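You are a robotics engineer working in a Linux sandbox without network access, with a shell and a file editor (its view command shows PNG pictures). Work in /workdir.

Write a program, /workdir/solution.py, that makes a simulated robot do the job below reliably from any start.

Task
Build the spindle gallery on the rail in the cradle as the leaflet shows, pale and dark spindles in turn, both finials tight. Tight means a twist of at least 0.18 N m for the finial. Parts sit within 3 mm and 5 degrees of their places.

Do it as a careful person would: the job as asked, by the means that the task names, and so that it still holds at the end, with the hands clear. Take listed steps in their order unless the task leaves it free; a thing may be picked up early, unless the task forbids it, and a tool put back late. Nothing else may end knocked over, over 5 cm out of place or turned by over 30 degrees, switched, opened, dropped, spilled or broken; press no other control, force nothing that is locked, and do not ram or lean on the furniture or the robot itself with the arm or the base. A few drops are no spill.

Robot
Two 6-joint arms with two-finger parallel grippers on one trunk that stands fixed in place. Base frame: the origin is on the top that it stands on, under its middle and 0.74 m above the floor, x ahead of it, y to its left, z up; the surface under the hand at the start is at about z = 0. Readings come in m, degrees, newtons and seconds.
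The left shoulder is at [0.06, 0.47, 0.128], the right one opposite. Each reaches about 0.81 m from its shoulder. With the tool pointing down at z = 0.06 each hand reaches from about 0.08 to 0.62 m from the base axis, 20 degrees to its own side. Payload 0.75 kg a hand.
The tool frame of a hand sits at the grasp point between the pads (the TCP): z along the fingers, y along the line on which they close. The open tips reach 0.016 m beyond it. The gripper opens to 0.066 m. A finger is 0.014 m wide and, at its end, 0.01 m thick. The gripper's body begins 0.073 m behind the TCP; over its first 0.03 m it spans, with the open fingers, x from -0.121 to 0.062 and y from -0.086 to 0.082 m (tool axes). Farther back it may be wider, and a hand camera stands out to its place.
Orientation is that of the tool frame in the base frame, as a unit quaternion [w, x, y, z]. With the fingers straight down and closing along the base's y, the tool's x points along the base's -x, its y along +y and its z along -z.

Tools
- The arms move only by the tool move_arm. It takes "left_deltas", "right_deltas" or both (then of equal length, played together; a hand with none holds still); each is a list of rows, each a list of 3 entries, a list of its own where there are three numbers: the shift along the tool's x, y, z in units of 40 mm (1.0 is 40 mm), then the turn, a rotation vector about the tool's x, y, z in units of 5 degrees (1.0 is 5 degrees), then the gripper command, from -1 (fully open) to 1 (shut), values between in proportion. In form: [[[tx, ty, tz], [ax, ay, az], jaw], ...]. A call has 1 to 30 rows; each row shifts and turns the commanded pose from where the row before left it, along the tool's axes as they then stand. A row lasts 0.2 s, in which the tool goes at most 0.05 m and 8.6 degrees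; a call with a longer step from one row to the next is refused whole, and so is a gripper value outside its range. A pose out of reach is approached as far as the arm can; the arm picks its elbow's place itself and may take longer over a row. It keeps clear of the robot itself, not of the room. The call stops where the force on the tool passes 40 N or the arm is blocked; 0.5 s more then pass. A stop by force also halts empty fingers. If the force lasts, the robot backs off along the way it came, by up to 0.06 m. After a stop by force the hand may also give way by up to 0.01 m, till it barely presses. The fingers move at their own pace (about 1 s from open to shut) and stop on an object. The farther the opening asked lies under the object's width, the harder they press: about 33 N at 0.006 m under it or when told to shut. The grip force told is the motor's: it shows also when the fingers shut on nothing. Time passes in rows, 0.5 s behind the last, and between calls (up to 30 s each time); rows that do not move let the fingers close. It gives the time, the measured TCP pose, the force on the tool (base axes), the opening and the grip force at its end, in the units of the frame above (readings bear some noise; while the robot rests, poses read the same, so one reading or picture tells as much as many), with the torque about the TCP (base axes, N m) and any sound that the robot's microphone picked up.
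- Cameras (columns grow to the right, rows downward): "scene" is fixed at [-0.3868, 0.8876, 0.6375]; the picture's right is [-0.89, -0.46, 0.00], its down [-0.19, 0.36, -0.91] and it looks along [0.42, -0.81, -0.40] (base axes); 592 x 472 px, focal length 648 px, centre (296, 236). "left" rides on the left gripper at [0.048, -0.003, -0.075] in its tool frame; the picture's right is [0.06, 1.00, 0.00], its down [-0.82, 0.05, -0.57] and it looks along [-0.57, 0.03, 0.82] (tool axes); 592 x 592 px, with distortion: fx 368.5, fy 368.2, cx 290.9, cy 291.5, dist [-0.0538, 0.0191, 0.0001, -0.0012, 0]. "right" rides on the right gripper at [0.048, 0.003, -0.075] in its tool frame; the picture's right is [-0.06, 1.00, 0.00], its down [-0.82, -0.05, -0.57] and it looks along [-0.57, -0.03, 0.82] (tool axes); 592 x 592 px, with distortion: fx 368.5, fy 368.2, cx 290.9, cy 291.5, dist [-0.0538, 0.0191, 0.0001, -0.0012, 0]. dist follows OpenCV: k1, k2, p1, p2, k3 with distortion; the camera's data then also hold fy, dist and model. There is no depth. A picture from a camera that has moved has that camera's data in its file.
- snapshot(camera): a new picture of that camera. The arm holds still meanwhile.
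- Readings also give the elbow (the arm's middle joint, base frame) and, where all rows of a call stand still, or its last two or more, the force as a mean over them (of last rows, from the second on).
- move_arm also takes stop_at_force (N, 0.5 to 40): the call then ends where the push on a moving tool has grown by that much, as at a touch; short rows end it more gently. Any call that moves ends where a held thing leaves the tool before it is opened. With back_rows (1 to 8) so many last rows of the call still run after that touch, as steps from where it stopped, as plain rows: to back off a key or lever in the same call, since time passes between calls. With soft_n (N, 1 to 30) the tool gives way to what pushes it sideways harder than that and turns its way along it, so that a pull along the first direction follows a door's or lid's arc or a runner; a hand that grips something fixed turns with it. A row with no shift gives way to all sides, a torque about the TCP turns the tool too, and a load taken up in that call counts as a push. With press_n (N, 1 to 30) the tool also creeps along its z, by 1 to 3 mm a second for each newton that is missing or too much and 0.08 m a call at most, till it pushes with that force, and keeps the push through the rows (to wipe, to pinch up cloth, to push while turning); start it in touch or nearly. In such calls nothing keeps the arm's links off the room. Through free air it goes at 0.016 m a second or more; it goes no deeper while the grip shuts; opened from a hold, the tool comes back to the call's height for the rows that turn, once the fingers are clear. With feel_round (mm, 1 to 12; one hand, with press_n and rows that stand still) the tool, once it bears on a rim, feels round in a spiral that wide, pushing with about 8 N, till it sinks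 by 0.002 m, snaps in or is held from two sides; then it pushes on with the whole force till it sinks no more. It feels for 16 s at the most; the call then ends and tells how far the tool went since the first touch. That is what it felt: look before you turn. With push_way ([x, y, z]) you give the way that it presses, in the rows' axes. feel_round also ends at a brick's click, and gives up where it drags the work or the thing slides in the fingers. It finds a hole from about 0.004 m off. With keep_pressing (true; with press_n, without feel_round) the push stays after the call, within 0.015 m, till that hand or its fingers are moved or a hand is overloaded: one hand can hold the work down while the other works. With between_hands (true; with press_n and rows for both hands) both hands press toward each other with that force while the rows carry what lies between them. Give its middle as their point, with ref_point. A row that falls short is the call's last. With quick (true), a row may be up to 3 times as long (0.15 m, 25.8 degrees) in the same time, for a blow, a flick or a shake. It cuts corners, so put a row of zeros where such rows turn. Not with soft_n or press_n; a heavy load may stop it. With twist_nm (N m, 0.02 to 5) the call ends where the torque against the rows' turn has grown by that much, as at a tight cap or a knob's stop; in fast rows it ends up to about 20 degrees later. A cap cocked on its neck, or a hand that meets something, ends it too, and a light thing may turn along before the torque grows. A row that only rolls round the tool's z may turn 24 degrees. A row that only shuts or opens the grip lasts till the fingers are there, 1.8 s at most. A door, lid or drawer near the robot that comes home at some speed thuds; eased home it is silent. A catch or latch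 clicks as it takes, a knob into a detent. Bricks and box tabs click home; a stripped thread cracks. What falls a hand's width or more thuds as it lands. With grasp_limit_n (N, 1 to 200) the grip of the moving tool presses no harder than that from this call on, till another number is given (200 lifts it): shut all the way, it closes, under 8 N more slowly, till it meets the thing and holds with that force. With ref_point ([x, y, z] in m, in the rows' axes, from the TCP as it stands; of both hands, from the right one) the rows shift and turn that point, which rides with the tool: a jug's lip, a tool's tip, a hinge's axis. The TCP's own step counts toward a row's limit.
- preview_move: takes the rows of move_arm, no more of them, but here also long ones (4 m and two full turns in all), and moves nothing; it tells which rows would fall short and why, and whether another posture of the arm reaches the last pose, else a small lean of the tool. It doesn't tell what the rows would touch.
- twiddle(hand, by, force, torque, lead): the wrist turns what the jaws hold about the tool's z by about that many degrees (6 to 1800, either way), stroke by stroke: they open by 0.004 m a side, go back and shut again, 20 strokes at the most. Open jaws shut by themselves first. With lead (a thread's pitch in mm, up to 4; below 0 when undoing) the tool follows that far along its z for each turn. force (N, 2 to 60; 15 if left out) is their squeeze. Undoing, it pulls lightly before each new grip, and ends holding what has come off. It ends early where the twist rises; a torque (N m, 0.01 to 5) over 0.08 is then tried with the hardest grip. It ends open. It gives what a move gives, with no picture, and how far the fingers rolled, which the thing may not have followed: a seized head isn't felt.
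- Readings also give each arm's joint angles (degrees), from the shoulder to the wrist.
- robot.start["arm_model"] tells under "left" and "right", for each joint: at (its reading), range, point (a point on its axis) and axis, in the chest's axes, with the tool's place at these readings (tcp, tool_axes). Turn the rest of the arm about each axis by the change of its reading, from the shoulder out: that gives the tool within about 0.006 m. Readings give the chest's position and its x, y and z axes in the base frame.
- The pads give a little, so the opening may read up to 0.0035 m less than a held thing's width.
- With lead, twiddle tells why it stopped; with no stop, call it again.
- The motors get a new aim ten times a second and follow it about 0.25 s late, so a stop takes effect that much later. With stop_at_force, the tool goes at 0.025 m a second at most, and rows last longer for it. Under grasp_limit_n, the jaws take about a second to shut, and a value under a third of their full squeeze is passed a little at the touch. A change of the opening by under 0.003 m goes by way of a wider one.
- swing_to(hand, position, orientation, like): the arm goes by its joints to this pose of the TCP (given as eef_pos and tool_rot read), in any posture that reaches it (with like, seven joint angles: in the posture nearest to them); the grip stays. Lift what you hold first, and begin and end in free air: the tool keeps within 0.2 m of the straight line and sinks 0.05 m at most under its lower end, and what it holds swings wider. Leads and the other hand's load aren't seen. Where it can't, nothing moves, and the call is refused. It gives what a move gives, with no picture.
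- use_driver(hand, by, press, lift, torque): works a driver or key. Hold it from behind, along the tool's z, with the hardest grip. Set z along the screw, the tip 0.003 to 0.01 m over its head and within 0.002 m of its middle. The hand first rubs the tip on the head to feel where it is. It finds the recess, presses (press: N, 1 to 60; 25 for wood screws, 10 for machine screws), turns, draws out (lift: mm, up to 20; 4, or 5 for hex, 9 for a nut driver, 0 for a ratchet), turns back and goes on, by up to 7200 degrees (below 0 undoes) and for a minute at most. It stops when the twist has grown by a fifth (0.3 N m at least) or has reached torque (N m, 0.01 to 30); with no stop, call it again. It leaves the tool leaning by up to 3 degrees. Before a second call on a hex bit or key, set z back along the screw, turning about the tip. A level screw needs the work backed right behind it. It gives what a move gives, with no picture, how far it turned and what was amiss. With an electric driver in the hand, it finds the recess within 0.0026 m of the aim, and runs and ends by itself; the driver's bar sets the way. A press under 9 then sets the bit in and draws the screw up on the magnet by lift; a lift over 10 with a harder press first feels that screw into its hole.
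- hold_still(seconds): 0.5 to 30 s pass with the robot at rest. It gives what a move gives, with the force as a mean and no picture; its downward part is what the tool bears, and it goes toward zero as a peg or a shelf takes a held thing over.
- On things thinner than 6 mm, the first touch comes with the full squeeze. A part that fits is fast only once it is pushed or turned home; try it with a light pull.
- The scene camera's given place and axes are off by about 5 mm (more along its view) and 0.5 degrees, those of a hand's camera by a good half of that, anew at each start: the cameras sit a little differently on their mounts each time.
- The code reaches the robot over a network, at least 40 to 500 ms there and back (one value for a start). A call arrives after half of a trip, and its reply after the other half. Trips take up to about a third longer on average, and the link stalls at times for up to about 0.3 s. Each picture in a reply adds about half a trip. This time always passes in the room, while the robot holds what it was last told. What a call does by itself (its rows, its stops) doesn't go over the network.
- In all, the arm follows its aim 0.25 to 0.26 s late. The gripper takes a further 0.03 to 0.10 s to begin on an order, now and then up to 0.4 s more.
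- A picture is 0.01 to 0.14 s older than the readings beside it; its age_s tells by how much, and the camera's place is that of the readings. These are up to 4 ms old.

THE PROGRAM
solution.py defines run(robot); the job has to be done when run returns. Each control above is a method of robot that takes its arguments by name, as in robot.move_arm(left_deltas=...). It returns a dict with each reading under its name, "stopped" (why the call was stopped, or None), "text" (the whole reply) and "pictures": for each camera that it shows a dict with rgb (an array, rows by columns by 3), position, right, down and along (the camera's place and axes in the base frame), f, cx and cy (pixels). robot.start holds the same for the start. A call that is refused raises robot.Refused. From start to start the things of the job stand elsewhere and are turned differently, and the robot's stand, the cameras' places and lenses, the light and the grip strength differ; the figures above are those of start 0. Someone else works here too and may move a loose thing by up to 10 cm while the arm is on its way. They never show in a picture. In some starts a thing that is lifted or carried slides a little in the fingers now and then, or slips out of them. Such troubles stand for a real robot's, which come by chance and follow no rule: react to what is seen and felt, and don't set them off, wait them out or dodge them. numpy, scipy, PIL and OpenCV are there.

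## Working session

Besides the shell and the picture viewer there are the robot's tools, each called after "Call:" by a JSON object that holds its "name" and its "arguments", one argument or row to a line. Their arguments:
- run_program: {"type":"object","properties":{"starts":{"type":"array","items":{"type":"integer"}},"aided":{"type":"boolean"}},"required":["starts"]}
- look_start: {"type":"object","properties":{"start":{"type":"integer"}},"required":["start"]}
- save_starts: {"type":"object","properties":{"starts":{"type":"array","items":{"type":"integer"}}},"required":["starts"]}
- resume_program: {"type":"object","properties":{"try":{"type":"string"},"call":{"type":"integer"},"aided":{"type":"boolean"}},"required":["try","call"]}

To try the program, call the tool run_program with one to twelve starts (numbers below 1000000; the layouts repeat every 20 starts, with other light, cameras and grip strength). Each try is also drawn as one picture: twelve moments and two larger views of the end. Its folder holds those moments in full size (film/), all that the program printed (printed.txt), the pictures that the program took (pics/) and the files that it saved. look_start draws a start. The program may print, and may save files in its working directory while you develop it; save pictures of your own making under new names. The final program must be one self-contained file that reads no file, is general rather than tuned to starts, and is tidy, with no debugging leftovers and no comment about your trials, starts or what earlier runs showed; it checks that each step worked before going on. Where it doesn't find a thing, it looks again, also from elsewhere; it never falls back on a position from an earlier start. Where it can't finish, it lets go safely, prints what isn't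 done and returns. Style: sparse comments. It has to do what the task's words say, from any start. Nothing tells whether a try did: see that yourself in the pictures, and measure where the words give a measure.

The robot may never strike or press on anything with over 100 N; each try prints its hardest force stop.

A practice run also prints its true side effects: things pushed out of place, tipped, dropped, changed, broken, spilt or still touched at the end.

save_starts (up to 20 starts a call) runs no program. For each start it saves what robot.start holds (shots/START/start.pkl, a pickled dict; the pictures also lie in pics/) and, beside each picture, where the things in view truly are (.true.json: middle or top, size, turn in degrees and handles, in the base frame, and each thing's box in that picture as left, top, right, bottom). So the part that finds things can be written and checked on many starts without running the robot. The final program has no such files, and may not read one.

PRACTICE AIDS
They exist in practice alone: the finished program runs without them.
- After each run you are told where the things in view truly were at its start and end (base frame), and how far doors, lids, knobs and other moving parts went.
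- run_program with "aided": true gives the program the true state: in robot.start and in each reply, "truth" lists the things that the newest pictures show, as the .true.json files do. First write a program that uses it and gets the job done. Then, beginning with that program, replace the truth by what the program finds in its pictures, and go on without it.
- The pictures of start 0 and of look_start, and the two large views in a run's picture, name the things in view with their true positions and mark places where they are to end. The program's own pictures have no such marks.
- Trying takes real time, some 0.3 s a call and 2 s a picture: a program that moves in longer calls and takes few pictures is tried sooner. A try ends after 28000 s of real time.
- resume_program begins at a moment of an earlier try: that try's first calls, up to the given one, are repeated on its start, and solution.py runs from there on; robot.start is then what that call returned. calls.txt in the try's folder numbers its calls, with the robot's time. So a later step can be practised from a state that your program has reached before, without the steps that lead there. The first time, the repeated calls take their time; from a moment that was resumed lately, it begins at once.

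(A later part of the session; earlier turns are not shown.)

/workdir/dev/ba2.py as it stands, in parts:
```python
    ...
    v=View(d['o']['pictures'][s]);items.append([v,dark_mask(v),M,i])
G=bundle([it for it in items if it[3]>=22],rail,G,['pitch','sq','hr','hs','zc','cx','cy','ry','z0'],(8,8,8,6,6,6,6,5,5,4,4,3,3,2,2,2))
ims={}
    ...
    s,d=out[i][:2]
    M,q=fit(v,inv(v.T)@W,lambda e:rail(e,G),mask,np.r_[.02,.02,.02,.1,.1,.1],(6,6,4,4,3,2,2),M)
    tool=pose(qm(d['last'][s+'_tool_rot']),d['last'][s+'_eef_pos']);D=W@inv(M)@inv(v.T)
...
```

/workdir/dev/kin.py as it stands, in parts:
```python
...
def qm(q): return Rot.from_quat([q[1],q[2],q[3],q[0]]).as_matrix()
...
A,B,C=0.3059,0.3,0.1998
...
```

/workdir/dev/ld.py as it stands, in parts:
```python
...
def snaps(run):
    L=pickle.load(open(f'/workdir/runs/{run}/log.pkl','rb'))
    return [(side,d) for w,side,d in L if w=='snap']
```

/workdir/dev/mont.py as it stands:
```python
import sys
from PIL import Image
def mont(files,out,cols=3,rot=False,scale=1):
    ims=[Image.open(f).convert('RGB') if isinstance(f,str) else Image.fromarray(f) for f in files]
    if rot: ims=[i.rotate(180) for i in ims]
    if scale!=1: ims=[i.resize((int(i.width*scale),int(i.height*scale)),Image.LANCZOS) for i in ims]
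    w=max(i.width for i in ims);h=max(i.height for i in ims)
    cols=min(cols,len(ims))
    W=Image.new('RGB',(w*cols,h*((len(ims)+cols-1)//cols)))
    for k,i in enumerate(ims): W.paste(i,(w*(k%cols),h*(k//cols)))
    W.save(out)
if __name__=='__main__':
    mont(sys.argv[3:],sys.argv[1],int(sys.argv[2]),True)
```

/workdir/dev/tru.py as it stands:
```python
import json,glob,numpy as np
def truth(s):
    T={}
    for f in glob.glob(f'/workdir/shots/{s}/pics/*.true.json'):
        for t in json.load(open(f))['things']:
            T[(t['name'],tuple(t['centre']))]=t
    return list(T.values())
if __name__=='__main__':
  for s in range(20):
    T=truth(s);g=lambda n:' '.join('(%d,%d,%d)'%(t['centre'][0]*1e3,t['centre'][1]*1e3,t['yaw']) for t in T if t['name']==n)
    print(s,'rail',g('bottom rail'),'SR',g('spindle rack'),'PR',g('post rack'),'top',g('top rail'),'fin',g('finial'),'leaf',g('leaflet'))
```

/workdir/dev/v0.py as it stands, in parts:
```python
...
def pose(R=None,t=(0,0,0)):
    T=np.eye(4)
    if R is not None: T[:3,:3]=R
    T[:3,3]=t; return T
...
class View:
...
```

View /workdir/pics/m.png

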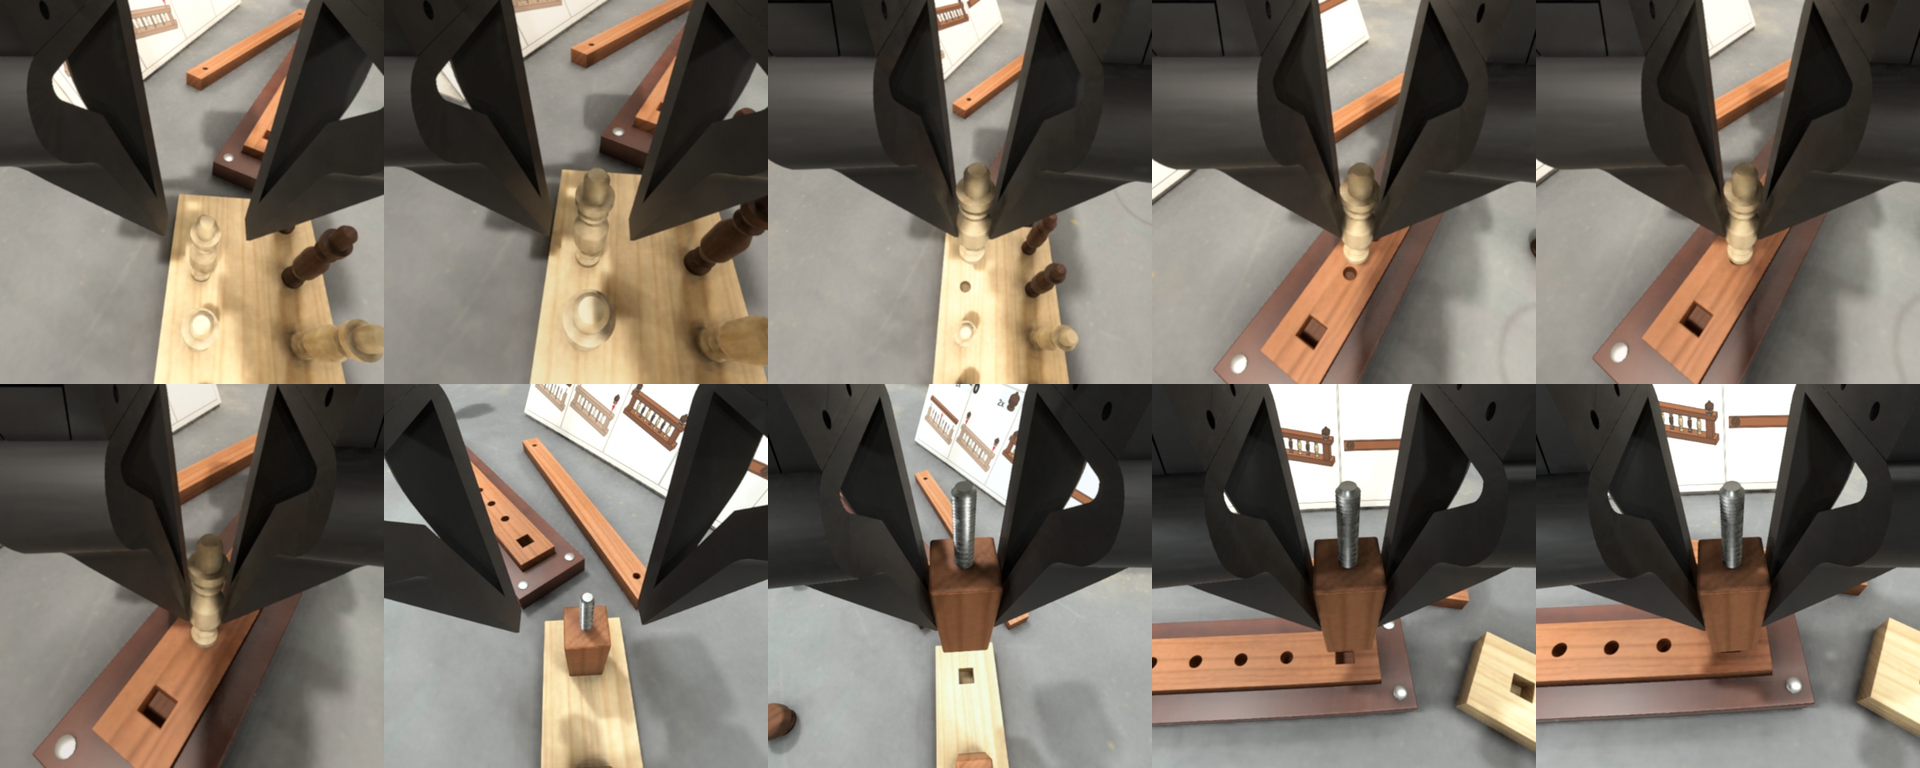

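View /workdir/pics/m2.png

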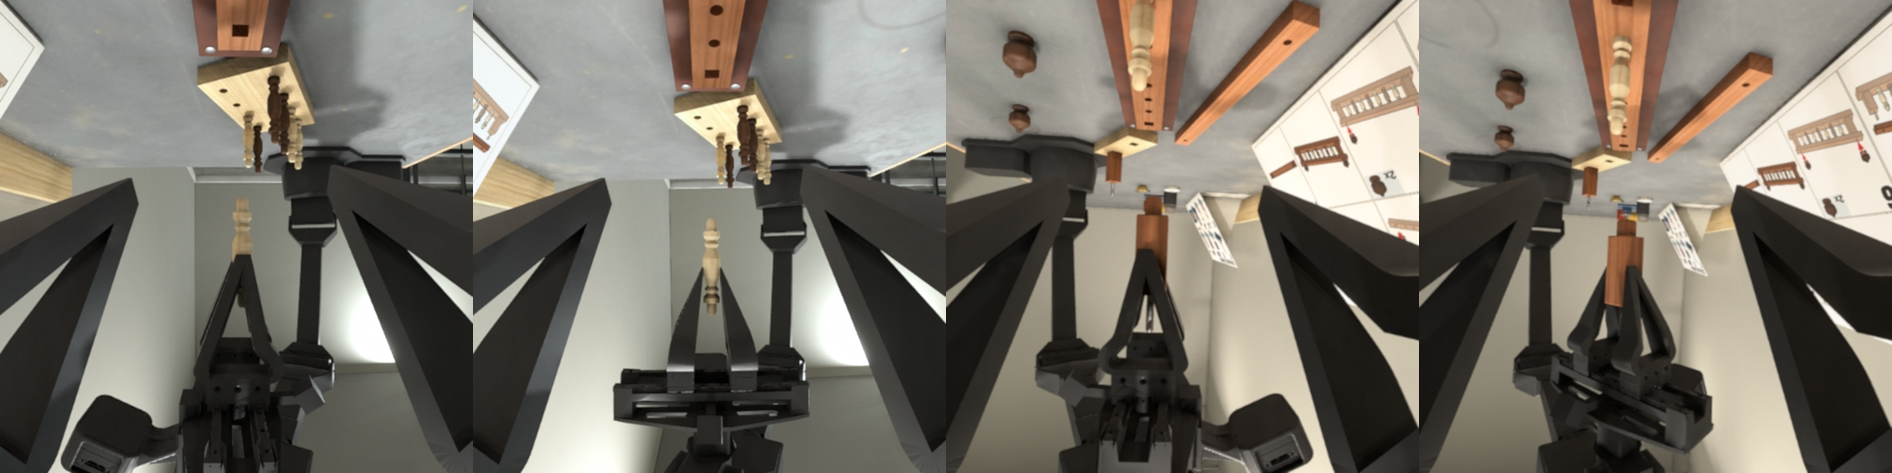

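```bash
cd /workdir; cat > dev/t.py <<'E'
import os;os.environ['OMP_NUM_THREADS']='1'
for f in ('kin','ld','v0'): exec(open(f'dev/{f}.py').read())
np.set_printoptions(suppress=True,linewidth=150,precision=4)
S=snaps('005_start0')
ims=[]
for i in (0,2,3):
    s,d=S[i];im=d['o']['pictures'][s]['rgb']
    im=(255*(im/255.)**0.5).astype(np.uint8).copy()
    for k in range(0,592,50):
        cv2.line(im,(k,0),(k,8),(255,0,0));cv2.line(im,(0,k),(8,k),(255,0,0))
    ims.append(im);print(d['last']['left_width'])
    v=View(d['o']['pictures'][s]);tool=pose(qm(d['last'][s+'_tool_rot']),d['last'][s+'_eef_pos']);print(inv(tool)@v.T)
mont(ims,'pics/m.png',3,False,1)
E
python dev/t.py
```

```text
0.0662
[[ 0.0607 -0.8165 -0.5742  0.0472]
 [ 0.9982  0.0488  0.036  -0.0018]
 [-0.0014 -0.5753  0.8179 -0.0732]
 [ 0.      0.      0.      1.    ]]
0.0327
[[ 0.0614 -0.8159 -0.575   0.0464]
 [ 0.9981  0.0497  0.0359 -0.0026]
 [-0.0007 -0.5761  0.8174 -0.074 ]
 [ 0.      0.      0.      1.    ]]
0.0171
[[ 0.0606 -0.8153 -0.5758  0.0467]
 [ 0.9982  0.0494  0.0352 -0.0025]
 [-0.0003 -0.5769  0.8168 -0.0741]
 [ 0.      0.      0.      1.    ]]
```

View /workdir/pics/m.png

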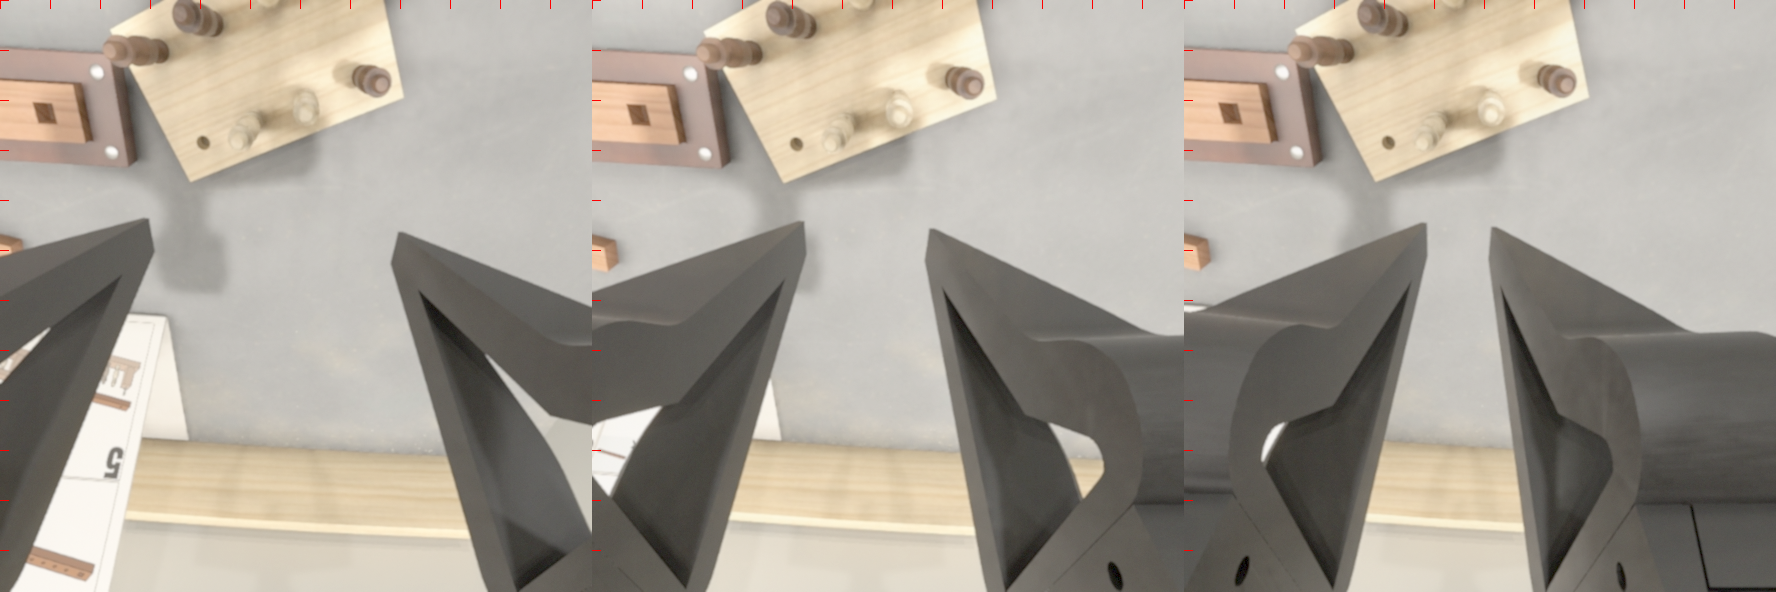

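```bash
cd /workdir; mkdir -p src; cat > src/a_geom.py <<'E'
"""Builds the spindle gallery. Lengths are in mm and angles in degrees."""
import cv2
import numpy as np
from numpy.linalg import inv, norm
from scipy.spatial.transform import Rotation

# ---------------------------------------------------------------- geometry


def turn(vector):
    return cv2.Rodrigues(np.radians(np.asarray(vector, float)))[0]


def pose(x=0, y=0, z=0, rx=0, ry=0, rz=0):
    T = np.eye(4)
    T[:3, :3], T[:3, 3] = turn((rx, ry, rz)), (x, y, z)
    return T


def unpose(T):
    return np.r_[T[:3, 3], Rotation.from_matrix(T[:3, :3]).as_rotvec(degrees=True)]


def apply(T, points):
    return np.asarray(points) @ T[:3, :3].T + T[:3, 3]


def between(A, B, share):
    T = A @ pose(0, 0, 0, *share * unpose(inv(A) @ B)[3:])
    T[:3, 3] = A[:3, 3] + share * (B[:3, 3] - A[:3, 3])
    return T


def heading(T):
    return np.degrees(np.arctan2(T[1, 0], T[0, 0]))


def lean(T):
    return np.degrees(np.arccos(np.clip(T[2, 2], -1, 1)))


DOWN = pose(ry=180)
UPPER_ARM, FOREARM, HAND = 305.9, 300.0, 199.8
SHOULDER = {"left": np.array([60, 470, 128.2]), "right": np.array([60, -470, 128.2])}
FLANGE = turn((0, 90, 0))


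def forward(side, q):
    upper = turn((0, 0, q[0])) @ turn((0, q[1], 0))
    fore = upper @ turn((0, q[2] - 90, 0))
    hand = fore @ turn((q[3], 0, 0)) @ turn((0, q[4], 0)) @ turn((q[5], 0, 0))
    T = np.eye(4)
    T[:3, :3] = hand @ FLANGE
    T[:3, 3] = SHOULDER[side] + UPPER_ARM * upper[:, 2] + FOREARM * fore[:, 0] + HAND * hand[:, 0]
    return T


def stretch(side, T):
    return norm(T[:3, 3] - HAND * T[:3, 2] - SHOULDER[side])


def joints(side, T):
    w = T[:3, 3] - HAND * T[:3, 2] - SHOULDER[side]
    a, b, d = UPPER_ARM, FOREARM, np.clip(norm(w), 20, UPPER_ARM + FOREARM - 0.01)
    q0, q1, q2 = np.degrees([
        np.arctan2(w[1], w[0]),
        np.arctan2(np.hypot(w[0], w[1]), w[2]) - np.arccos((a * a + d * d - b * b) / (2 * a * d)),
        np.pi - np.arccos((a * a + b * b - d * d) / (2 * a * b))])
    M = (turn((0, 0, q0)) @ turn((0, q1 + q2 - 90, 0))).T @ T[:3, :3] @ FLANGE.T
    wrist = np.arctan2(M[1, 0], -M[2, 0]), np.arccos(np.clip(M[0, 0], -1, 1)), np.arctan2(M[0, 1], M[0, 2])
    return np.r_[q0, q1, q2, np.degrees(wrist)]


E
cat > dev/t.py <<'E'
import os;os.environ['OMP_NUM_THREADS']='1'
exec(open('src/a_geom.py').read())
import pickle
np.set_printoptions(suppress=True,linewidth=150,precision=3)
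for side in ('left','right'):
  A=[];K=[]
  for s in range(20):
    d=pickle.load(open(f'shots/{s}/start.pkl','rb'));p=d['pictures'][side]
    q=d[side+'_tool_rot'];T=np.eye(4);T[:3,:3]=Rotation.from_quat([*q[1:],q[0]]).as_matrix();T[:3,3]=np.array(d[side+'_eef_pos'])*1e3
    C=np.eye(4);u,_,vt=np.linalg.svd(np.c_[p['right'],p['down'],p['along']]);C[:3,:3]=u@vt;C[:3,3]=np.array(p['position'])*1e3
    A.append(unpose(inv(T)@C));K.append([p['f'],p['fy'],p['cx'],p['cy'],*p['dist']])
    assert abs(forward(side,joints(side,T))-T).max()<1e-6
  A=np.array(A);print(side,A.mean(0),A.std(0));K=np.array(K);print(K.mean(0),K.std(0))
print(d['arm_model']['left'])
E
python dev/t.py
```

```text
left [ 47.647  -2.659 -74.135 -28.067 -26.423  83.629] [0.936 0.857 0.209 0.059 0.074 0.058]
[368.5   368.2   290.9   291.5    -0.054   0.019   0.     -0.001   0.   ] [0. 0. 0. 0. 0. 0. 0. 0. 0.]
right [ 47.492   2.709 -74.913 -26.832 -28.531  90.216] [0.597 0.523 0.285 0.069 0.077 0.079]
[368.5   368.2   290.9   291.5    -0.054   0.019   0.     -0.001   0.   ] [0. 0. 0. 0. 0. 0. 0. 0. 0.]
{'at': [40.67, 7.9, 0.0, 81.15, -0.02, 91.66, 40.63], 'range': [[-175.0, 175.0], [-104.0, 70.0], [0.0, 0.0], [2.0, 178.0], [-175.0, 175.0], [-105.0, 126.0], [-175.0, 175.0]], 'point': [[0.06, 0.47, -0.048], [0.06, 0.47, 0.0], [0.06, 0.47, 0.0], [0.136, 0.4047, 0.289], [0.2877, 0.2744, 0.2923], [0.3635, 0.2092, 0.294], [0.3626, 0.2101, 0.1893]], 'axis': [[0.0, 0.0, -1.0], [0.6516, 0.7585, 0.0], [0.0, 0.0, 0.0], [0.6516, 0.7585, 0.0], [-0.7584, 0.6516, -0.0167], [0.6516, 0.7585, 0.0003], [0.0092, -0.0083, 0.9999]], 'slides': [False, False, False, False, False, False, False], 'tcp': [0.3618, 0.2109, 0.0943], 'tool_axes': [[-1.0, -0.0002, 0.0084], [-0.0002, 1.0, 0.0083], [-0.0084, 0.0083, -0.9999]]}
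```

```bash
cd /workdir; cat > dev/t.py <<'E'
import os;os.environ['OMP_NUM_THREADS']='1'
exec(open('src/a_geom.py').read())
import pickle
np.set_printoptions(suppress=True,linewidth=150,precision=2)
def tool(d,side):
    q=d[side+'_tool_rot'];T=np.eye(4);T[:3,:3]=Rotation.from_quat([*q[1:],q[0]]).as_matrix();T[:3,3]=np.array(d[side+'_eef_pos'])*1e3;return T
def cam(p):
    C=np.eye(4);u,_,vt=np.linalg.svd(np.c_[p['right'],p['down'],p['along']]);C[:3,:3]=u@vt;C[:3,3]=np.array(p['position'])*1e3;return C
side='left'
for s in range(8):
    d=pickle.load(open(f'shots/{s}/start.pkl','rb'));p=d['pictures'][side]
    T=tool(d,side);print(s,unpose(inv(T)@cam(p)),np.array(d['arm_model'][side]['tcp'])*1e3+[0,0,128.2]-T[:3,3],joints(side,T)-np.delete(d['arm_model'][side]['at'],2)*[-1,1,1,1,1,-1])
for run in ('007_start22','007_start24','005_start0'):
  A={}
  for w,s,d in pickle.load(open(f'runs/{run}/log.pkl','rb')):
    if w=='snap': A.setdefault(s,[]).append(unpose(inv(tool(d['last'],s))@cam(d['o']['pictures'][s])))
  for s in A: print(run,s,np.median(A[s],0),np.std(A[s],0))
  if run=='005_start0': print(np.array(A['left'])[:10])
E
python dev/t.py
```

```text
0 [ 46.34  -2.45 -74.25 -28.07 -26.41  83.61] [0.  0.  0.2] [ -0.04  11.13 -11.07   0.05  -0.17  -0.03]
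1 [ 45.89  -3.   -74.18 -28.07 -26.48  83.55] [0.3 0.2 0.2] [ -0.05  11.19 -11.15   0.1   -0.08  -0.07]
2 [ 46.68  -3.95 -73.87 -28.19 -26.42  83.6 ] [-0.2  0.1  0.2] [  0.03  11.27 -11.26  -0.02  -0.03   0.04]
3 [ 48.04  -2.8  -74.44 -28.13 -26.26  83.67] [ 0.3 -0.3  0.3] [ -0.02  10.96 -10.74  -0.07  -0.37  -0.03]
4 [ 48.45  -2.16 -74.34 -28.02 -26.34  83.66] [-0.1  0.   0.2] [ -0.05  11.21 -11.18   0.04  -0.08  -0.12]
5 [ 47.69  -3.91 -74.17 -28.07 -26.41  83.62] [ 0.1 -0.2  0.2] [  0.    11.19 -11.14   0.08  -0.03  -0.05]
6 [ 49.19  -2.95 -74.03 -28.13 -26.53  83.67] [ 0.2 -0.1  0.3] [  0.03  11.17 -11.09  -0.04  -0.11  -0.09]
7 [ 48.64  -3.2  -74.03 -27.97 -26.47  83.69] [0.  0.  0.2] [ -0.04  11.18 -11.15   0.03  -0.1   -0.12]
007_start22 left [ 46.17  -3.33 -73.89 -28.15 -26.36  83.56] [0.65 1.16 0.2  0.09 0.07 0.12]
007_start22 right [ 48.14   3.29 -74.87 -26.91 -28.47  90.19] [0.88 0.86 0.13 0.07 0.04 0.14]
007_start24 left [ 46.42  -4.3  -73.76 -28.02 -26.54  83.6 ] [0.61 1.05 0.31 0.11 0.06 0.12]
007_start24 right [ 48.06   3.51 -74.78 -26.82 -28.64  90.17] [0.97 0.94 0.26 0.07 0.1  0.15]
005_start0 left [ 47.23  -1.77 -74.05 -28.14 -26.46  83.6 ] [0.9  0.45 0.46 0.12 0.08 0.09]
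005_start0 right [ 48.39   3.22 -75.11 -26.85 -28.57  90.21] [0.36 0.53 0.44 0.09 0.08 0.14]
[[ 47.23  -1.76 -73.15 -28.17 -26.39  83.6 ]
 [ 46.34  -2.4  -73.96 -28.03 -26.43  83.67]
 [ 46.43  -2.59 -73.96 -28.19 -26.45  83.54]
 [ 46.68  -2.49 -74.05 -28.2  -26.52  83.56]
 [ 46.28  -2.29 -74.05 -28.01 -26.53  83.55]
 [ 47.34  -1.72 -74.14 -28.06 -26.41  83.72]
 [ 47.28  -1.35 -74.02 -28.08 -26.49  83.6 ]
 [ 47.38  -1.67 -73.99 -28.14 -26.43  83.68]
 [ 47.42  -1.28 -73.75 -28.14 -26.57  83.64]
 [ 47.4   -1.3  -74.22 -28.11 -26.56  83.74]]
```

```bash
cd /workdir; cat dev/e2.py | head -40; sed -e 's/^    print(i,s\[0\].*$/    MT=pose(Rot.from_rotvec({"left":[-28.07,-26.42,83.63],"right":[-26.83,-28.53,90.22]}[s],degrees=True).as_matrix(),{"left":[.0476,-.0027,-.0741],"right":[.0475,.0027,-.0749]}[s]);tv=(W@inv(M)@inv(MT))[:3,3];tc=(v.T@inv(MT))[:3,3];print(i,s[0],d["tag"],q["n"],"cmd",(d["cp"]*1e3).round(0),"vis-read",((tv-tool[:3,3])*1e3).round(1),"vis-cam",((tv-tc)*1e3).round(1),"vis-cmd",((tv-d["cp"])*1e3).round(1),Rot.from_matrix(D[:3,:3]).as_rotvec(degrees=True).round(1))/' -e 's/^G=bundle/#G=bundle/' -e 's/^G=dict.*/G=dict(pitch=.03,sq=.128,hr=.0041,hs=.0062,zt=.027,zc=.0173,cx=.172,cy=.0342,rx=.15,ry=.017,z0=0)/' -e 's/(6,6,4,4,3,2,2)/(8,8,8,6,6,6,4,4,3,2,2)/' dev/ba2.py > dev/t.py; python dev/t.py
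```

```text
def run(robot):
    t=time.time()
    L,R=Arm(robot,'left'),Arm(robot,'right')
    L.go([0.25,0.25,0.25],DOWN)
    R.go([0.22,-0.1,0.2],DOWN)
    o=robot.preview_move(right_deltas=[[[0,0,0],[0,0,0],-1],[[0,10,0],[0,0,0],-1]]);print(o['text'],o.keys())
    o=R.swing([0.22,-0.1,0.2],DOWN);print(o['text'])
    R.go([0.22,-0.1,0.2],DOWN)
    R.go([0.21,-0.1,0.15],DOWN)
    q0=ik('right',R.cp,R.cR)
    R.snap(tag='base')
    for j in range(6):
        for d in (1,2,3,2,1,0,-1,-2,-3,-2,-1,0):
            q=q0.copy();q[j]+=d*(0.7 if j<3 else 1.0)
            R.go(*fk('right',q))
            if d in (3,0,-3): R.snap(tag=f'j{j} {d}')
    print('real',time.time()-t)
    for yaw,p in ((0,[0.2,-0.09,0.2]),(0,[0.23,-0.17,0.08]),(0,[0.24,-0.21,0.05]),(0,[0.24,-0.1,0.05]),(0,[0.23,-0.02,0.1]),(45,[0.23,-0.12,0.12]),(90,[0.24,-0.13,0.12]),(90,[0.24,-0.2,0.07]),(45,[0.23,-0.15,0.15]),(-45,[0.23,-0.08,0.15]),(-90,[0.24,-0.06,0.15]),(0,[0.2,-0.09,0.2])):
        R.go(p,Rz(yaw)@DOWN);R.snap(tag='view')
    R.go([0.25,-0.3,0.25],DOWN)
    for yaw,p in ((0,[0.2,0.0,0.18]),(0,[0.22,0.0,0.14]),(-45,[0.22,0.0,0.14]),(-90,[0.24,0.0,0.14]),(0,[0.18,0.17,0.2]),(0,[0.18,0.17,0.14]),(-65,[0.2,0.19,0.14])):
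        L.go(p,Rz(yaw)@DOWN);L.snap(tag='view')
    print('real',time.time()-t)
    save()
0 r base 337 cmd [ 210. -100.  150.] vis-read [ 2.7 -5.9  0. ] vis-cam [ 3.9 -6.   0.8] vis-cmd [ 4.4 -7.3  1.6] [-0.8  2.3  3.5]
1 r j0 3 286 cmd [196. -95. 150.] vis-read [ 2.3 -6.1  1.2] vis-cam [ 3.2 -6.3  1.2] vis-cmd [ 3.8 -7.4 -2. ] [-0.7  2.   3.5]
2 r j0 0 314 cmd [ 210. -100.  150.] vis-read [ 3.2 -5.9  0.8] vis-cam [ 3.9 -5.7  0.7] vis-cmd [ 0.9 -6.  -2.9] [-0.8  2.3  3.5]
3 r j0 -3 352 cmd [ 223. -106.  150.] vis-read [ 2.5 -5.7  0.9] vis-cam [ 3.3 -5.7  0.7] vis-cmd [ 1.4 -6.4 -3.3] [-0.7  2.2  3.4]
4 r j0 0 328 cmd [ 210. -100.  150.] vis-read [ 2.6 -5.8  0.7] vis-cam [ 3.6 -5.7  1. ] vis-cmd [ 4.9 -7.6 -3.5] [-0.8  2.3  3.4]
5 r j1 3 291 cmd [ 210. -100.  135.] vis-read [ 2.7 -6.1  0.3] vis-cam [ 3.2 -5.9  0.8] vis-cmd [ 2.7 -7.5 -1.4] [-0.7  2.2  3.5]
6 r j1 0 286 cmd [ 210. -100.  150.] vis-read [ 2.8 -5.9  1.2] vis-cam [ 3.4 -5.7  1. ] vis-cmd [  2.2  -7.5 -15.3] [-0.7  2.4  3.4]
7 r j1 -3 326 cmd [ 210. -101.  165.] vis-read [ 2.8 -5.9  0.9] vis-cam [ 3.4 -5.9  0.7] vis-cmd [  2.4  -6.8 -14.4] [-0.8  2.2  3.5]
8 r j1 0 324 cmd [ 210. -100.  150.] vis-read [ 2.7 -6.   0.4] vis-cam [ 3.3 -5.8  0.7] vis-cmd [ 2.1 -7.8 -1.7] [-0.8  2.1  3.5]
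9 r j2 3 277 cmd [ 206. -109.  139.] vis-read [ 2.6 -5.7  1. ] vis-cam [ 3.1 -5.7  0.9] vis-cmd [ 2.6 -6.2 -0.8] [-0.8  2.2  3.5]
10 r j2 0 316 cmd [ 210. -100.  150.] vis-read [ 3.3 -5.5  1. ] vis-cam [ 4.1 -5.6  0.8] vis-cmd [ 2.6 -8.6 -3.6] [-0.8  2.5  3.4]
11 r j2 -3 365 cmd [214. -91. 161.] vis-read [ 2.7 -5.6  0.6] vis-cam [ 3.5 -5.8  0.4] vis-cmd [ 1.5 -9.8 -6.8] [-0.8  2.1  3.5]
12 r j2 0 327 cmd [ 210. -100.  150.] vis-read [ 2.8 -6.1  0.6] vis-cam [ 3.4 -5.7  0.6] vis-cmd [ 3.  -5.9 -2.5] [-0.8  2.2  3.5]
13 r j3 3 277 cmd [201. -96. 150.] vis-read [ 2.2 -5.6  1. ] vis-cam [ 3.3 -5.6  1. ] vis-cmd [ 3.4 -6.3 -3. ] [-0.6  2.1  3.5]
14 r j3 0 310 cmd [ 210. -100.  150.] vis-read [ 3.  -5.7  0.8] vis-cam [ 3.7 -5.8  0.8] vis-cmd [ 1.7 -7.2 -4.2] [-0.8  2.3  3.5]
15 r j3 -3 348 cmd [ 219. -104.  150.] vis-read [ 2.9 -5.9  0.7] vis-cam [ 3.5 -5.9  0.4] vis-cmd [ 3.3 -7.5 -4.5] [-1.   2.3  3.4]
16 r j3 0 322 cmd [ 210. -100.  150.] vis-read [ 2.4 -5.2  0.8] vis-cam [ 3.4 -5.8  0.8] vis-cmd [ 3.4 -7.1 -4.4] [-0.8  2.2  3.5]
17 r j4 3 288 cmd [ 206. -110.  150.] vis-read [ 2.7 -6.   1.2] vis-cam [ 3.6 -5.9  1.2] vis-cmd [ 3.1 -5.7 -4.1] [-0.7  2.4  3.5]
18 r j4 0 310 cmd [ 210. -100.  150.] vis-read [ 2.8 -5.5  0.9] vis-cam [ 3.4 -5.8  0.7] vis-cmd [ 2.3 -8.  -4.5] [-0.8  2.3  3.4]
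19 r j4 -3 349 cmd [214. -90. 150.] vis-read [ 3.  -5.5  0.4] vis-cam [ 3.8 -5.6  0.4] vis-cmd [ 2.8 -7.6 -5. ] [-0.9  2.2  3.5]
20 r j4 0 319 cmd [ 210. -100.  150.] vis-read [ 2.9 -6.9  1.1] vis-cam [ 4.  -5.7  0.6] vis-cmd [ 3.3 -6.2 -5.3] [-0.8  2.4  3.5]
21 r j5 3 322 cmd [ 210. -100.  150.] vis-read [ 3.  -5.8  0.8] vis-cam [ 3.8 -5.7  0.9] vis-cmd [ 3.1 -6.6 -5.8] [-0.8  2.4  3.5]
22 r j5 0 314 cmd [ 210. -100.  150.] vis-read [ 3.4 -5.8  1. ] vis-cam [ 3.7 -5.7  1. ] vis-cmd [ 3.1 -7.2 -5.7] [-0.8  2.5  3.5]
23 r j5 -3 304 cmd [ 210. -100.  150.] vis-read [ 2.1 -5.7  0.7] vis-cam [ 3.5 -5.6  0.8] vis-cmd [ 2.4 -7.5 -5.9] [-0.9  2.1  3.4]
24 r j5 0 310 cmd [ 210. -100.  150.] vis-read [ 3.3 -5.8  0.8] vis-cam [ 3.7 -5.5  0.8] vis-cmd [ 2.5 -7.2 -6. ] [-0.8  2.4  3.4]
25 r view 370 cmd [200. -90. 200.] vis-read [ 2.9 -5.9  2.4] vis-cam [ 3.7 -6.2  0.8] vis-cmd [  3.8  -8.1 -10.2] [-0.8  2.3  3.7]
26 r view 163 cmd [ 230. -170.   80.] vis-read [ 2.2 -5.9  0.1] vis-cam [ 2.5 -5.2  0.9] vis-cmd [  0.1  -4.5 -10.2] [-0.4  2.3  3.2]
27 r view 138 cmd [ 240. -210.   50.] vis-read [ 1.3 -4.2  0.7] vis-cam [ 1.8 -3.9  0.6] vis-cmd [-0.7 -1.9 -5.6] [-0.8  1.8  2.7]
28 r view 155 cmd [ 240. -100.   50.] vis-read [ 1.5 -3.9  3.2] vis-cam [ 1.8 -4.8  2.8] vis-cmd [ 1.1 -8.3 -2.6] [-0.5  2.3  3.1]
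29 r view 238 cmd [230. -20. 100.] vis-read [ 1.5 -4.9  0.7] vis-cam [ 2.  -5.4  0.6] vis-cmd [ 1.8 -9.1 -7.1] [-0.8  1.1  3.4]
30 r view 332 cmd [ 230. -120.  120.] vis-read [ 0.2 -4.9  0.5] vis-cam [ 1.  -4.5  0.6] vis-cmd [ -0.9  -4.4 -14.9] [-0.9  1.5  3.2]
31 r view 418 cmd [ 240. -130.  120.] vis-read [-0.7 -5.   0.8] vis-cam [ 0.1 -4.6  0.6] vis-cmd [ -1.4  -5.3 -13.4] [-0.8  1.3  3.3]
32 r view 508 cmd [ 240. -200.   70.] vis-read [-0.3 -5.6  0.7] vis-cam [ 0.3 -4.4  0.8] vis-cmd [-1.9 -4.7 -9.7] [-0.8  1.4  3. ]
33 r view 346 cmd [ 230. -150.  150.] vis-read [-1.2 -4.1  1.2] vis-cam [-0.3 -4.4  0.5] vis-cmd [-0.8 -8.  -9.2] [-0.8  1.2  3.3]
34 r view 305 cmd [230. -80. 150.] vis-read [ 0.4 -4.8  0.6] vis-cam [ 1.2 -5.5  0.4] vis-cmd [ 1.5 -9.1 -6.9] [-0.8  1.1  3.5]
35 r view 370 cmd [240. -60. 150.] vis-read [ 1.  -6.1  0.8] vis-cam [ 1.3 -6.   0.7] vis-cmd [ 1.  -9.  -5.5] [-0.8  1.1  3.5]
36 r view 371 cmd [200. -90. 200.] vis-read [ 0.4 -5.6  0.4] vis-cam [ 1.  -5.3  0.7] vis-cmd [  3.1  -4.2 -14.8] [-0.9  1.5  3.6]
39 l view 387 cmd [220.   0. 140.] vis-read [-6.3  1.4  1.2] vis-cam [-7.5  1.   1.4] vis-cmd [-7.1  1.1  7.8] [-2.2  0.5  0.2]
40 l view 469 cmd [240.   0. 140.] vis-read [-3.1 -0.7  1.4] vis-cam [-4.2 -1.   1.6] vis-cmd [-4.6  0.2  5.1] [-2.7  0.4  0.1]
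43 l view 443 cmd [200. 190. 140.] vis-read [-6.3  0.5 -0.3] vis-cam [-7.4  0.1 -0.1] vis-cmd [-7.2 -1.3 -2.4] [-2.6 -0.3  0.7]
```

```bash
cd /workdir; cat > src/b_shapes.py <<'E'
# ---------------------------------------------------------------- shapes

COLOURS = {"table": (125, 127, 127), "rail": (185, 118, 75), "cradle": (85, 52, 44), "rack": (210, 182, 125),
           "pale": (180, 155, 105), "dark": (68, 42, 28), "post": (135, 78, 45), "hole": (62, 34, 20),
           "steel": (185, 185, 180), "finger": (36, 36, 34), "paper": (225, 222, 212)}
RAIL_TOP, RACK_TOP, POST_X = 27.0, 19.0, 128.0


def block(hx, hy, z0, z1, x=0, y=0):
    return np.array([(x + a * hx, y + b * hy, z) for a in (-1, 1) for b in (-1, 1) for z in (z0, z1)], float)


def lathe(*profile, x=0, y=0):
    a = np.arange(24) * np.pi / 12
    return np.vstack([np.c_[x + 1.005 * r * np.cos(a), y + 1.005 * r * np.sin(a), z + 0 * a] for r, z in profile])


def mirrored(piece):
    return piece * (1, 1, -1)


SPINDLE_END = [lathe((4.5, 15), (5.5, 17.5), (4.2, 21)), lathe((4.2, 21), (6.5, 24), (6.5, 28))]
SPINDLE_TENON = lathe((4, 28), (4, 36.3), (2.5, 38))
SPINDLE = [lathe((4.5, -15), (7, -7), (7, 7), (4.5, 15)), *SPINDLE_END, *map(mirrored, SPINDLE_END), SPINDLE_TENON]

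# A shape is a list of bodies, each a colour and convex pieces, in the order that they cover one another.
SHAPES = {
    "rail": [("cradle", [block(172, 34.2, 0, 17.3)]),
             ("rail", [block(150, 17, 17.3, RAIL_TOP)]),
             ("hole", [lathe((4.1, RAIL_TOP), x=30 * i) for i in range(-3, 4)]
              + [block(6.2, 6.2, RAIL_TOP, RAIL_TOP, x=s * POST_X) for s in (-1, 1)])],
    "spindle rack": [("rack", [block(75, 48, 0, RACK_TOP)])],
    "post rack": [("rack", [block(65, 28, 0, RACK_TOP)])],
    "top rail": [("rail", [block(150, 12, -8, 8)]),
                 ("hole", [lathe((3.5, 8), x=s * POST_X) for s in (-1, 1)])],
    "post": [("post", [block(11, 11, -35, 21)]), ("steel", [lathe((3, 21), (3, 47), (2.2, 48))])],
    "pale": [("pale", SPINDLE)],
    "dark": [("dark", SPINDLE)],
    "finial": [("dark", [lathe((10, -18), (10, -15), (7, -12)), lathe((7, -10), (14, -5), (14, 5), (3, 18))])],
}


def finger(sign, width, g=(5.0, 16.0, 1.5, 28.0, 20.0, 28.0)):
    tip, end, thick, near, back, far = g
    y = width / 2
    plate = [(tip, y, end), (-tip, y, end), (tip, y + thick, end), (-far, y, -45), (near, y, -45),
             (near, y + back, -45)]
    return [np.array(plate) * (1, sign, 1)]


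E
cat > src/c_view.py <<'E'
# ---------------------------------------------------------------- pictures

MOUNT = {"left": pose(47.6, -2.7, -74.1, -28.07, -26.42, 83.63),
         "right": pose(47.5, 2.7, -74.9, -26.83, -28.53, 90.22)}
TONES = {name: np.log(np.array(rgb) + 10.0) for name, rgb in COLOURS.items()}


def contrast(step):
    """A difference of log colours, with its brightness part played down."""
    return step - 0.7 * step.mean(-1, keepdims=True)


class View:
    def __init__(self, side, picture):
        self.side = side
        u, _, vt = np.linalg.svd(np.c_[picture["right"], picture["down"], picture["along"]])
        camera = pose(*1000 * np.array(picture["position"]))
        camera[:3, :3] = u @ vt
        self.tool = camera @ inv(MOUNT[side])
        self.f = np.array([picture["f"], picture.get("fy", picture["f"])])
        self.c = np.array([picture["cx"], picture["cy"]])
        K = np.array([[self.f[0], 0, self.c[0]], [0, self.f[1], self.c[1]], [0, 0, 1]])
        self.size = np.array(picture["rgb"].shape[1::-1])
        maps = cv2.initUndistortRectifyMap(K, np.array(picture.get("dist", [0] * 5), float), None, K,
                                           tuple(self.size.tolist()), cv2.CV_32FC1)
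        sharp = cv2.remap(picture["rgb"].astype(np.float32), *maps, cv2.INTER_CUBIC, borderMode=cv2.BORDER_REPLICATE)
        self.image = cv2.GaussianBlur(np.maximum(sharp, 0), (0, 0), 0.7)

    def project(self, P):
        return P[..., :2] / np.maximum(P[..., 2:], 1) * self.f + self.c

    def rays(self, uv):
        return np.c_[(uv - self.c) / self.f, np.ones(len(uv))]

    def sample(self, uv):
        flat = uv.astype(np.float32).reshape(len(uv), -1, 2)
        values = cv2.remap(self.image, flat, None, cv2.INTER_LINEAR, borderMode=cv2.BORDER_REPLICATE)
        return values.reshape(*uv.shape[:-1], 3)

    def inside(self, uv, margin=4):
        return ((uv > margin) & (uv < self.size - 1 - margin)).all(-1)

    def lookup(self, grid, uv):
        u = np.clip(np.round(uv), 0, self.size - 1).astype(int)
        return grid[u[..., 1], u[..., 0]]

    def hull(self, P):
        behind = P[:, 2] < 10
        if behind.all():
            return None
        if behind.any():
            a, b = P[behind][:, None], P[~behind][None]
            P = np.vstack([P[~behind], (a + (b - a) * (10 - a[..., 2:]) / (b - a)[..., 2:]).reshape(-1, 3)])
        uv = self.project(P)
        if (uv.max(0) < 0).any() or (uv.min(0) > self.size).any():
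            return None
        return P[cv2.convexHull(uv.astype(np.float32), returnPoints=False)[:, 0]]

    def paint(self, bodies):
        """bodies: (colour, pieces in camera axes), the last on top. Gives their labels and their hulls."""
        labels, hulls = np.zeros(self.size[::-1], np.uint8), []
        for label, (colour, pieces) in enumerate(bodies, 1):
            hulls.append([h for h in map(self.hull, pieces) if h is not None and len(h) > 2])
            for h in hulls[-1]:
                corners = np.round(self.project(h) * 8).astype(np.int32)
                cv2.fillConvexPoly(labels, corners, label, shift=3)
                if colour is None:
                    cv2.polylines(labels, [corners], True, label, 12, shift=3)
        return labels, hulls

    def outline(self, bodies, wanted):
        """Visible outline points of the wanted bodies, their outward normals and the colour step across them."""
        labels, hulls = self.paint(bodies)
        tones = np.array([TONES["table"]] + [TONES.get(colour, [np.nan] * 3) for colour, _ in bodies])
        found = [np.zeros((0, 8))]
        for k in wanted:
            for h in hulls[k]:
                uv, h2 = self.project(h), np.roll(h, -1, 0)
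                along = np.roll(uv, -1, 0) - uv
                length = norm(along, axis=1) + 1e-9
                ends = np.cumsum(length)
                s = np.arange(1, ends[-1], np.clip(ends[-1] / 50, 2.5, 6))
                i = np.searchsorted(ends, s)
                t = (1 - (ends[i] - s) / length[i])[:, None]
                at, normal = uv[i] + t * along[i], along[i, ::-1] * (1, -1) / length[i, None]
                t = t * h[i, 2:] / (t * h[i, 2:] + (1 - t) * h2[i, 2:])
                inner, outer = self.lookup(labels, at - 1.5 * normal), self.lookup(labels, at + 2.5 * normal)
                step = contrast(tones[k + 1] - tones[outer])
                keep = self.inside(at) & (inner == k + 1) & (outer <= k) & (norm(step, axis=1) > 0.17)
                found.append(np.c_[h[i] + t * (h2[i] - h[i]), normal, step][keep])
        found = np.vstack(found)
        return found[:, :3], found[:, 3:5], found[:, 5:] / norm(found[:, 5:], axis=1, keepdims=True)

    def profiles(self, uv, normal, step, reach):
        """Along each normal: the offsets, how well the colour step there matches, and its strength."""
        d = np.arange(-reach - 1.5, reach + 1.51, 0.5)
        across = normal[:, None, None, ::-1] * (1, -1) * np.array([-1.2, 0, 1.2])[:, None]
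        colour = self.sample(uv[:, None, None] + d[:, None, None] * normal[:, None, None] + across).mean(2)
        a, b = colour[:, :-6], colour[:, 6:]
        match = (contrast(np.log((a + 10) / (b + 10))) * step[:, None]).sum(-1)
        return d[3:-3], match, norm(colour[:, 1:-5] - colour[:, 5:-1], axis=-1)

    def edges(self, uv, normal, step, reach):
        """Offset of the best edge on each normal, and the trust in it."""
        d, match, strength = self.profiles(uv, normal, step, reach + 1)
        peak = (strength[:, 1:-1] >= strength[:, :-2]) & (strength[:, 1:-1] > strength[:, 2:])
        score = peak * np.tanh(np.maximum(match[:, 1:-1], 0) / 0.25) * np.exp(-(d[1:-1] / reach) ** 2)
        i, k = np.arange(len(uv)), score.argmax(1) + 1
        a, b, c = strength[i, k - 1], strength[i, k], strength[i, k + 1]
        shift = np.clip(0.25 * (a - c) / np.minimum(a - 2 * b + c, -1e-6), -0.5, 0.5)
        return d[k] + shift, peak[i, k - 1] * np.clip((match[i, k] - 0.02) / 0.06, 0, 1)

    def best_shift(self, uv, normal, step, spread):
        """The shift in the picture that lays an outline on its edges best."""
        reach = int(np.clip(2.5 * spread, 6, 50))
        d, match, _ = self.profiles(uv, normal, step, int(1.45 * reach))
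        match = cv2.GaussianBlur(np.tanh(np.maximum(match, 0) / 0.2).astype(np.float32), (15, 1), 3)
        grid = np.mgrid[-reach:reach + 1:2, -reach:reach + 1:2].reshape(2, -1).T
        k = np.clip(np.round((grid @ normal.T - d[0]) * 2).astype(int), 0, len(d) - 1)
        score = match[np.arange(len(uv)), k].mean(1) * np.exp(-0.03 * (norm(grid, axis=1) / spread) ** 2)
        return grid[score.argmax()]

    def slopes(self, M, P, normal):
        """How far outline points move along their normals with the six motions of the frame M."""
        g = normal * self.f / P[:, 2:]
        g = np.c_[g, -(g * P[:, :2]).sum(1) / P[:, 2]]
        return np.c_[g @ M[:3, :3], np.radians(np.cross(P - M[:3, 3], g) @ M[:3, :3])]

    def fit(self, M0, S, scene):
        """Fits a pose, expected at M0 in camera axes with covariance S. scene(M) gives the bodies and those to fit.

        Returns the correction, its covariance, the share of the outline found and the number of points."""
        x, weight, reaches = np.zeros(6), inv(S), None
        while reaches != []:
            M = M0 @ pose(*x)
            P, normal, step = self.outline(*scene(M))
            if len(P) < 12:
                return x, S, 0.0, len(P)
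            uv, J = self.project(P), self.slopes(M, P, normal)
            if reaches is None:
                spread = np.median(np.sqrt((J @ S * J).sum(1)))
                reaches = [8, 6, 4, 3, 2] if spread > 3 else [5, 4, 3, 2]
                if spread > 3:
                    offset = normal @ self.best_shift(uv, normal, step, spread)
                    x = np.linalg.solve(J.T @ J / len(P) + weight, J.T @ offset / len(P))
                    continue
            reach = reaches.pop(0)
            offset, trust = self.edges(uv, normal, step, reach)
            dx = np.zeros(6)
            for _ in range(6):
                w = trust / (1 + ((J @ dx - offset) / (0.3 * reach)) ** 2) * min(1, 120 / len(P))
                H = J.T @ (w[:, None] * J) + weight
                dx = np.linalg.solve(H, J.T @ (w * offset) - weight @ x)
            x = x + dx
        return x, inv(H), float(np.mean((trust > 0.5) & (abs(J @ dx - offset) < 1.2))), len(P)


E
cat > dev/u.py <<'E'
import os;os.environ['OMP_NUM_THREADS']='1';os.environ['OPENBLAS_NUM_THREADS']='1'
import glob,json,pickle,sys,time
sys.path.insert(0,'/workdir/dev')
for _f in sorted(glob.glob('/workdir/src/[a-z]_*.py')): exec(compile(open(_f).read(),_f,'exec'))
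from mont import mont
from tru import truth
from PIL import Image
np.set_printoptions(suppress=True,linewidth=170,precision=2)
def loadpic(f):
    p=json.load(open(f[:-4]+'.json'));p['rgb']=np.array(Image.open(f).convert('RGB'));return p
def snaps(run):
    L=pickle.load(open(f'/workdir/runs/{run}/log.pkl','rb'))
    return [(side,d) for w,side,d in L if w=='snap']
def canvas(v,k=2,gamma=1):
    return cv2.resize((255*(np.clip(v.image,0,255)/255)**gamma).astype(np.uint8),None,fx=k,fy=k,interpolation=cv2.INTER_CUBIC)
def dots(img,uv,col=(0,255,0),k=2):
    for u in uv:
        if np.abs(u).max()<3000: cv2.circle(img,(int((u[0]*k+(k-1)/2)*16),int((u[1]*k+(k-1)/2)*16)),14,col,-1,cv2.LINE_AA,4)
    return img
def placed(M,shape): return [(c,[apply(M,p) for p in ps]) for c,ps in shape]
E
cat > dev/t.py <<'E'
exec(open('dev/u.py').read())
from scipy.optimize import least_squares
S=snaps('005_start0')
items=[(View('left',S[i][1]['o']['pictures']['left']),S[i][1]['last']['left_width']*1e3,0) for i in (0,1,2,3)]
for s in range(20):
    d=pickle.load(open(f'shots/{s}/start.pkl','rb'))
    for k,side in enumerate(('left','right')):
        if s or k: items.append((View(side,d['pictures'][side]),d[side+'_width']*1e3,2*s+k))
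print([round(i[1],2) for i in items])
# pick the tip outline: boundary of the dark region, fitted by three lines a finger
g=np.array([4.5,7.0,1.5,20.0,22.0,26.0]);X=np.zeros((40,6))
def model(v,w,g,x):
    M=inv(MOUNT[v.side]@pose(*x));out=[]
    for s in (-1,1):
        p=apply(M,finger(s,w,g)[0]);uv=v.project(p)
        out+= [(uv[2],uv[5],s,np.linspace(.03,.3,25)),(uv[1],uv[0],s,np.linspace(.2,.8,6)),(uv[3],uv[1],s,np.linspace(.25,.97,25))]
    P=[];N=[]
    for a,b,s,t in out:
        n=(b-a)[::-1]*(1,-1)/norm(b-a)*-s;P.append(a+t[:,None]*(b-a));N.append(np.tile(n,(len(t),1)))
    return np.vstack(P),np.vstack(N)
ims=[]
for v,w,k in items[:4]:
    P,N=model(v,w,g,X[k]);ims.append(dots(dots(canvas(v,1,.6),P,k=1),P+4*N,(255,0,0),k=1))
mont(ims,'pics/m.png',4,False,.8)
E
python dev/t.py
```

```text
[66.2, 50.0, 32.7, 17.1, 66.2, 65.7, 66.0, 66.2, 66.0, 66.0, 65.9, 65.9, 66.0, 66.0, 66.0, 65.8, 65.8, 66.0, 65.9, 65.9, 66.2, 66.2, 65.9, 66.0, 65.9, 66.0, 65.9, 65.8, 65.7, 66.1, 65.8, 65.8, 65.9, 66.1, 65.8, 66.1, 66.0, 66.1, 66.0, 66.1, 66.1, 65.7, 65.8]
```

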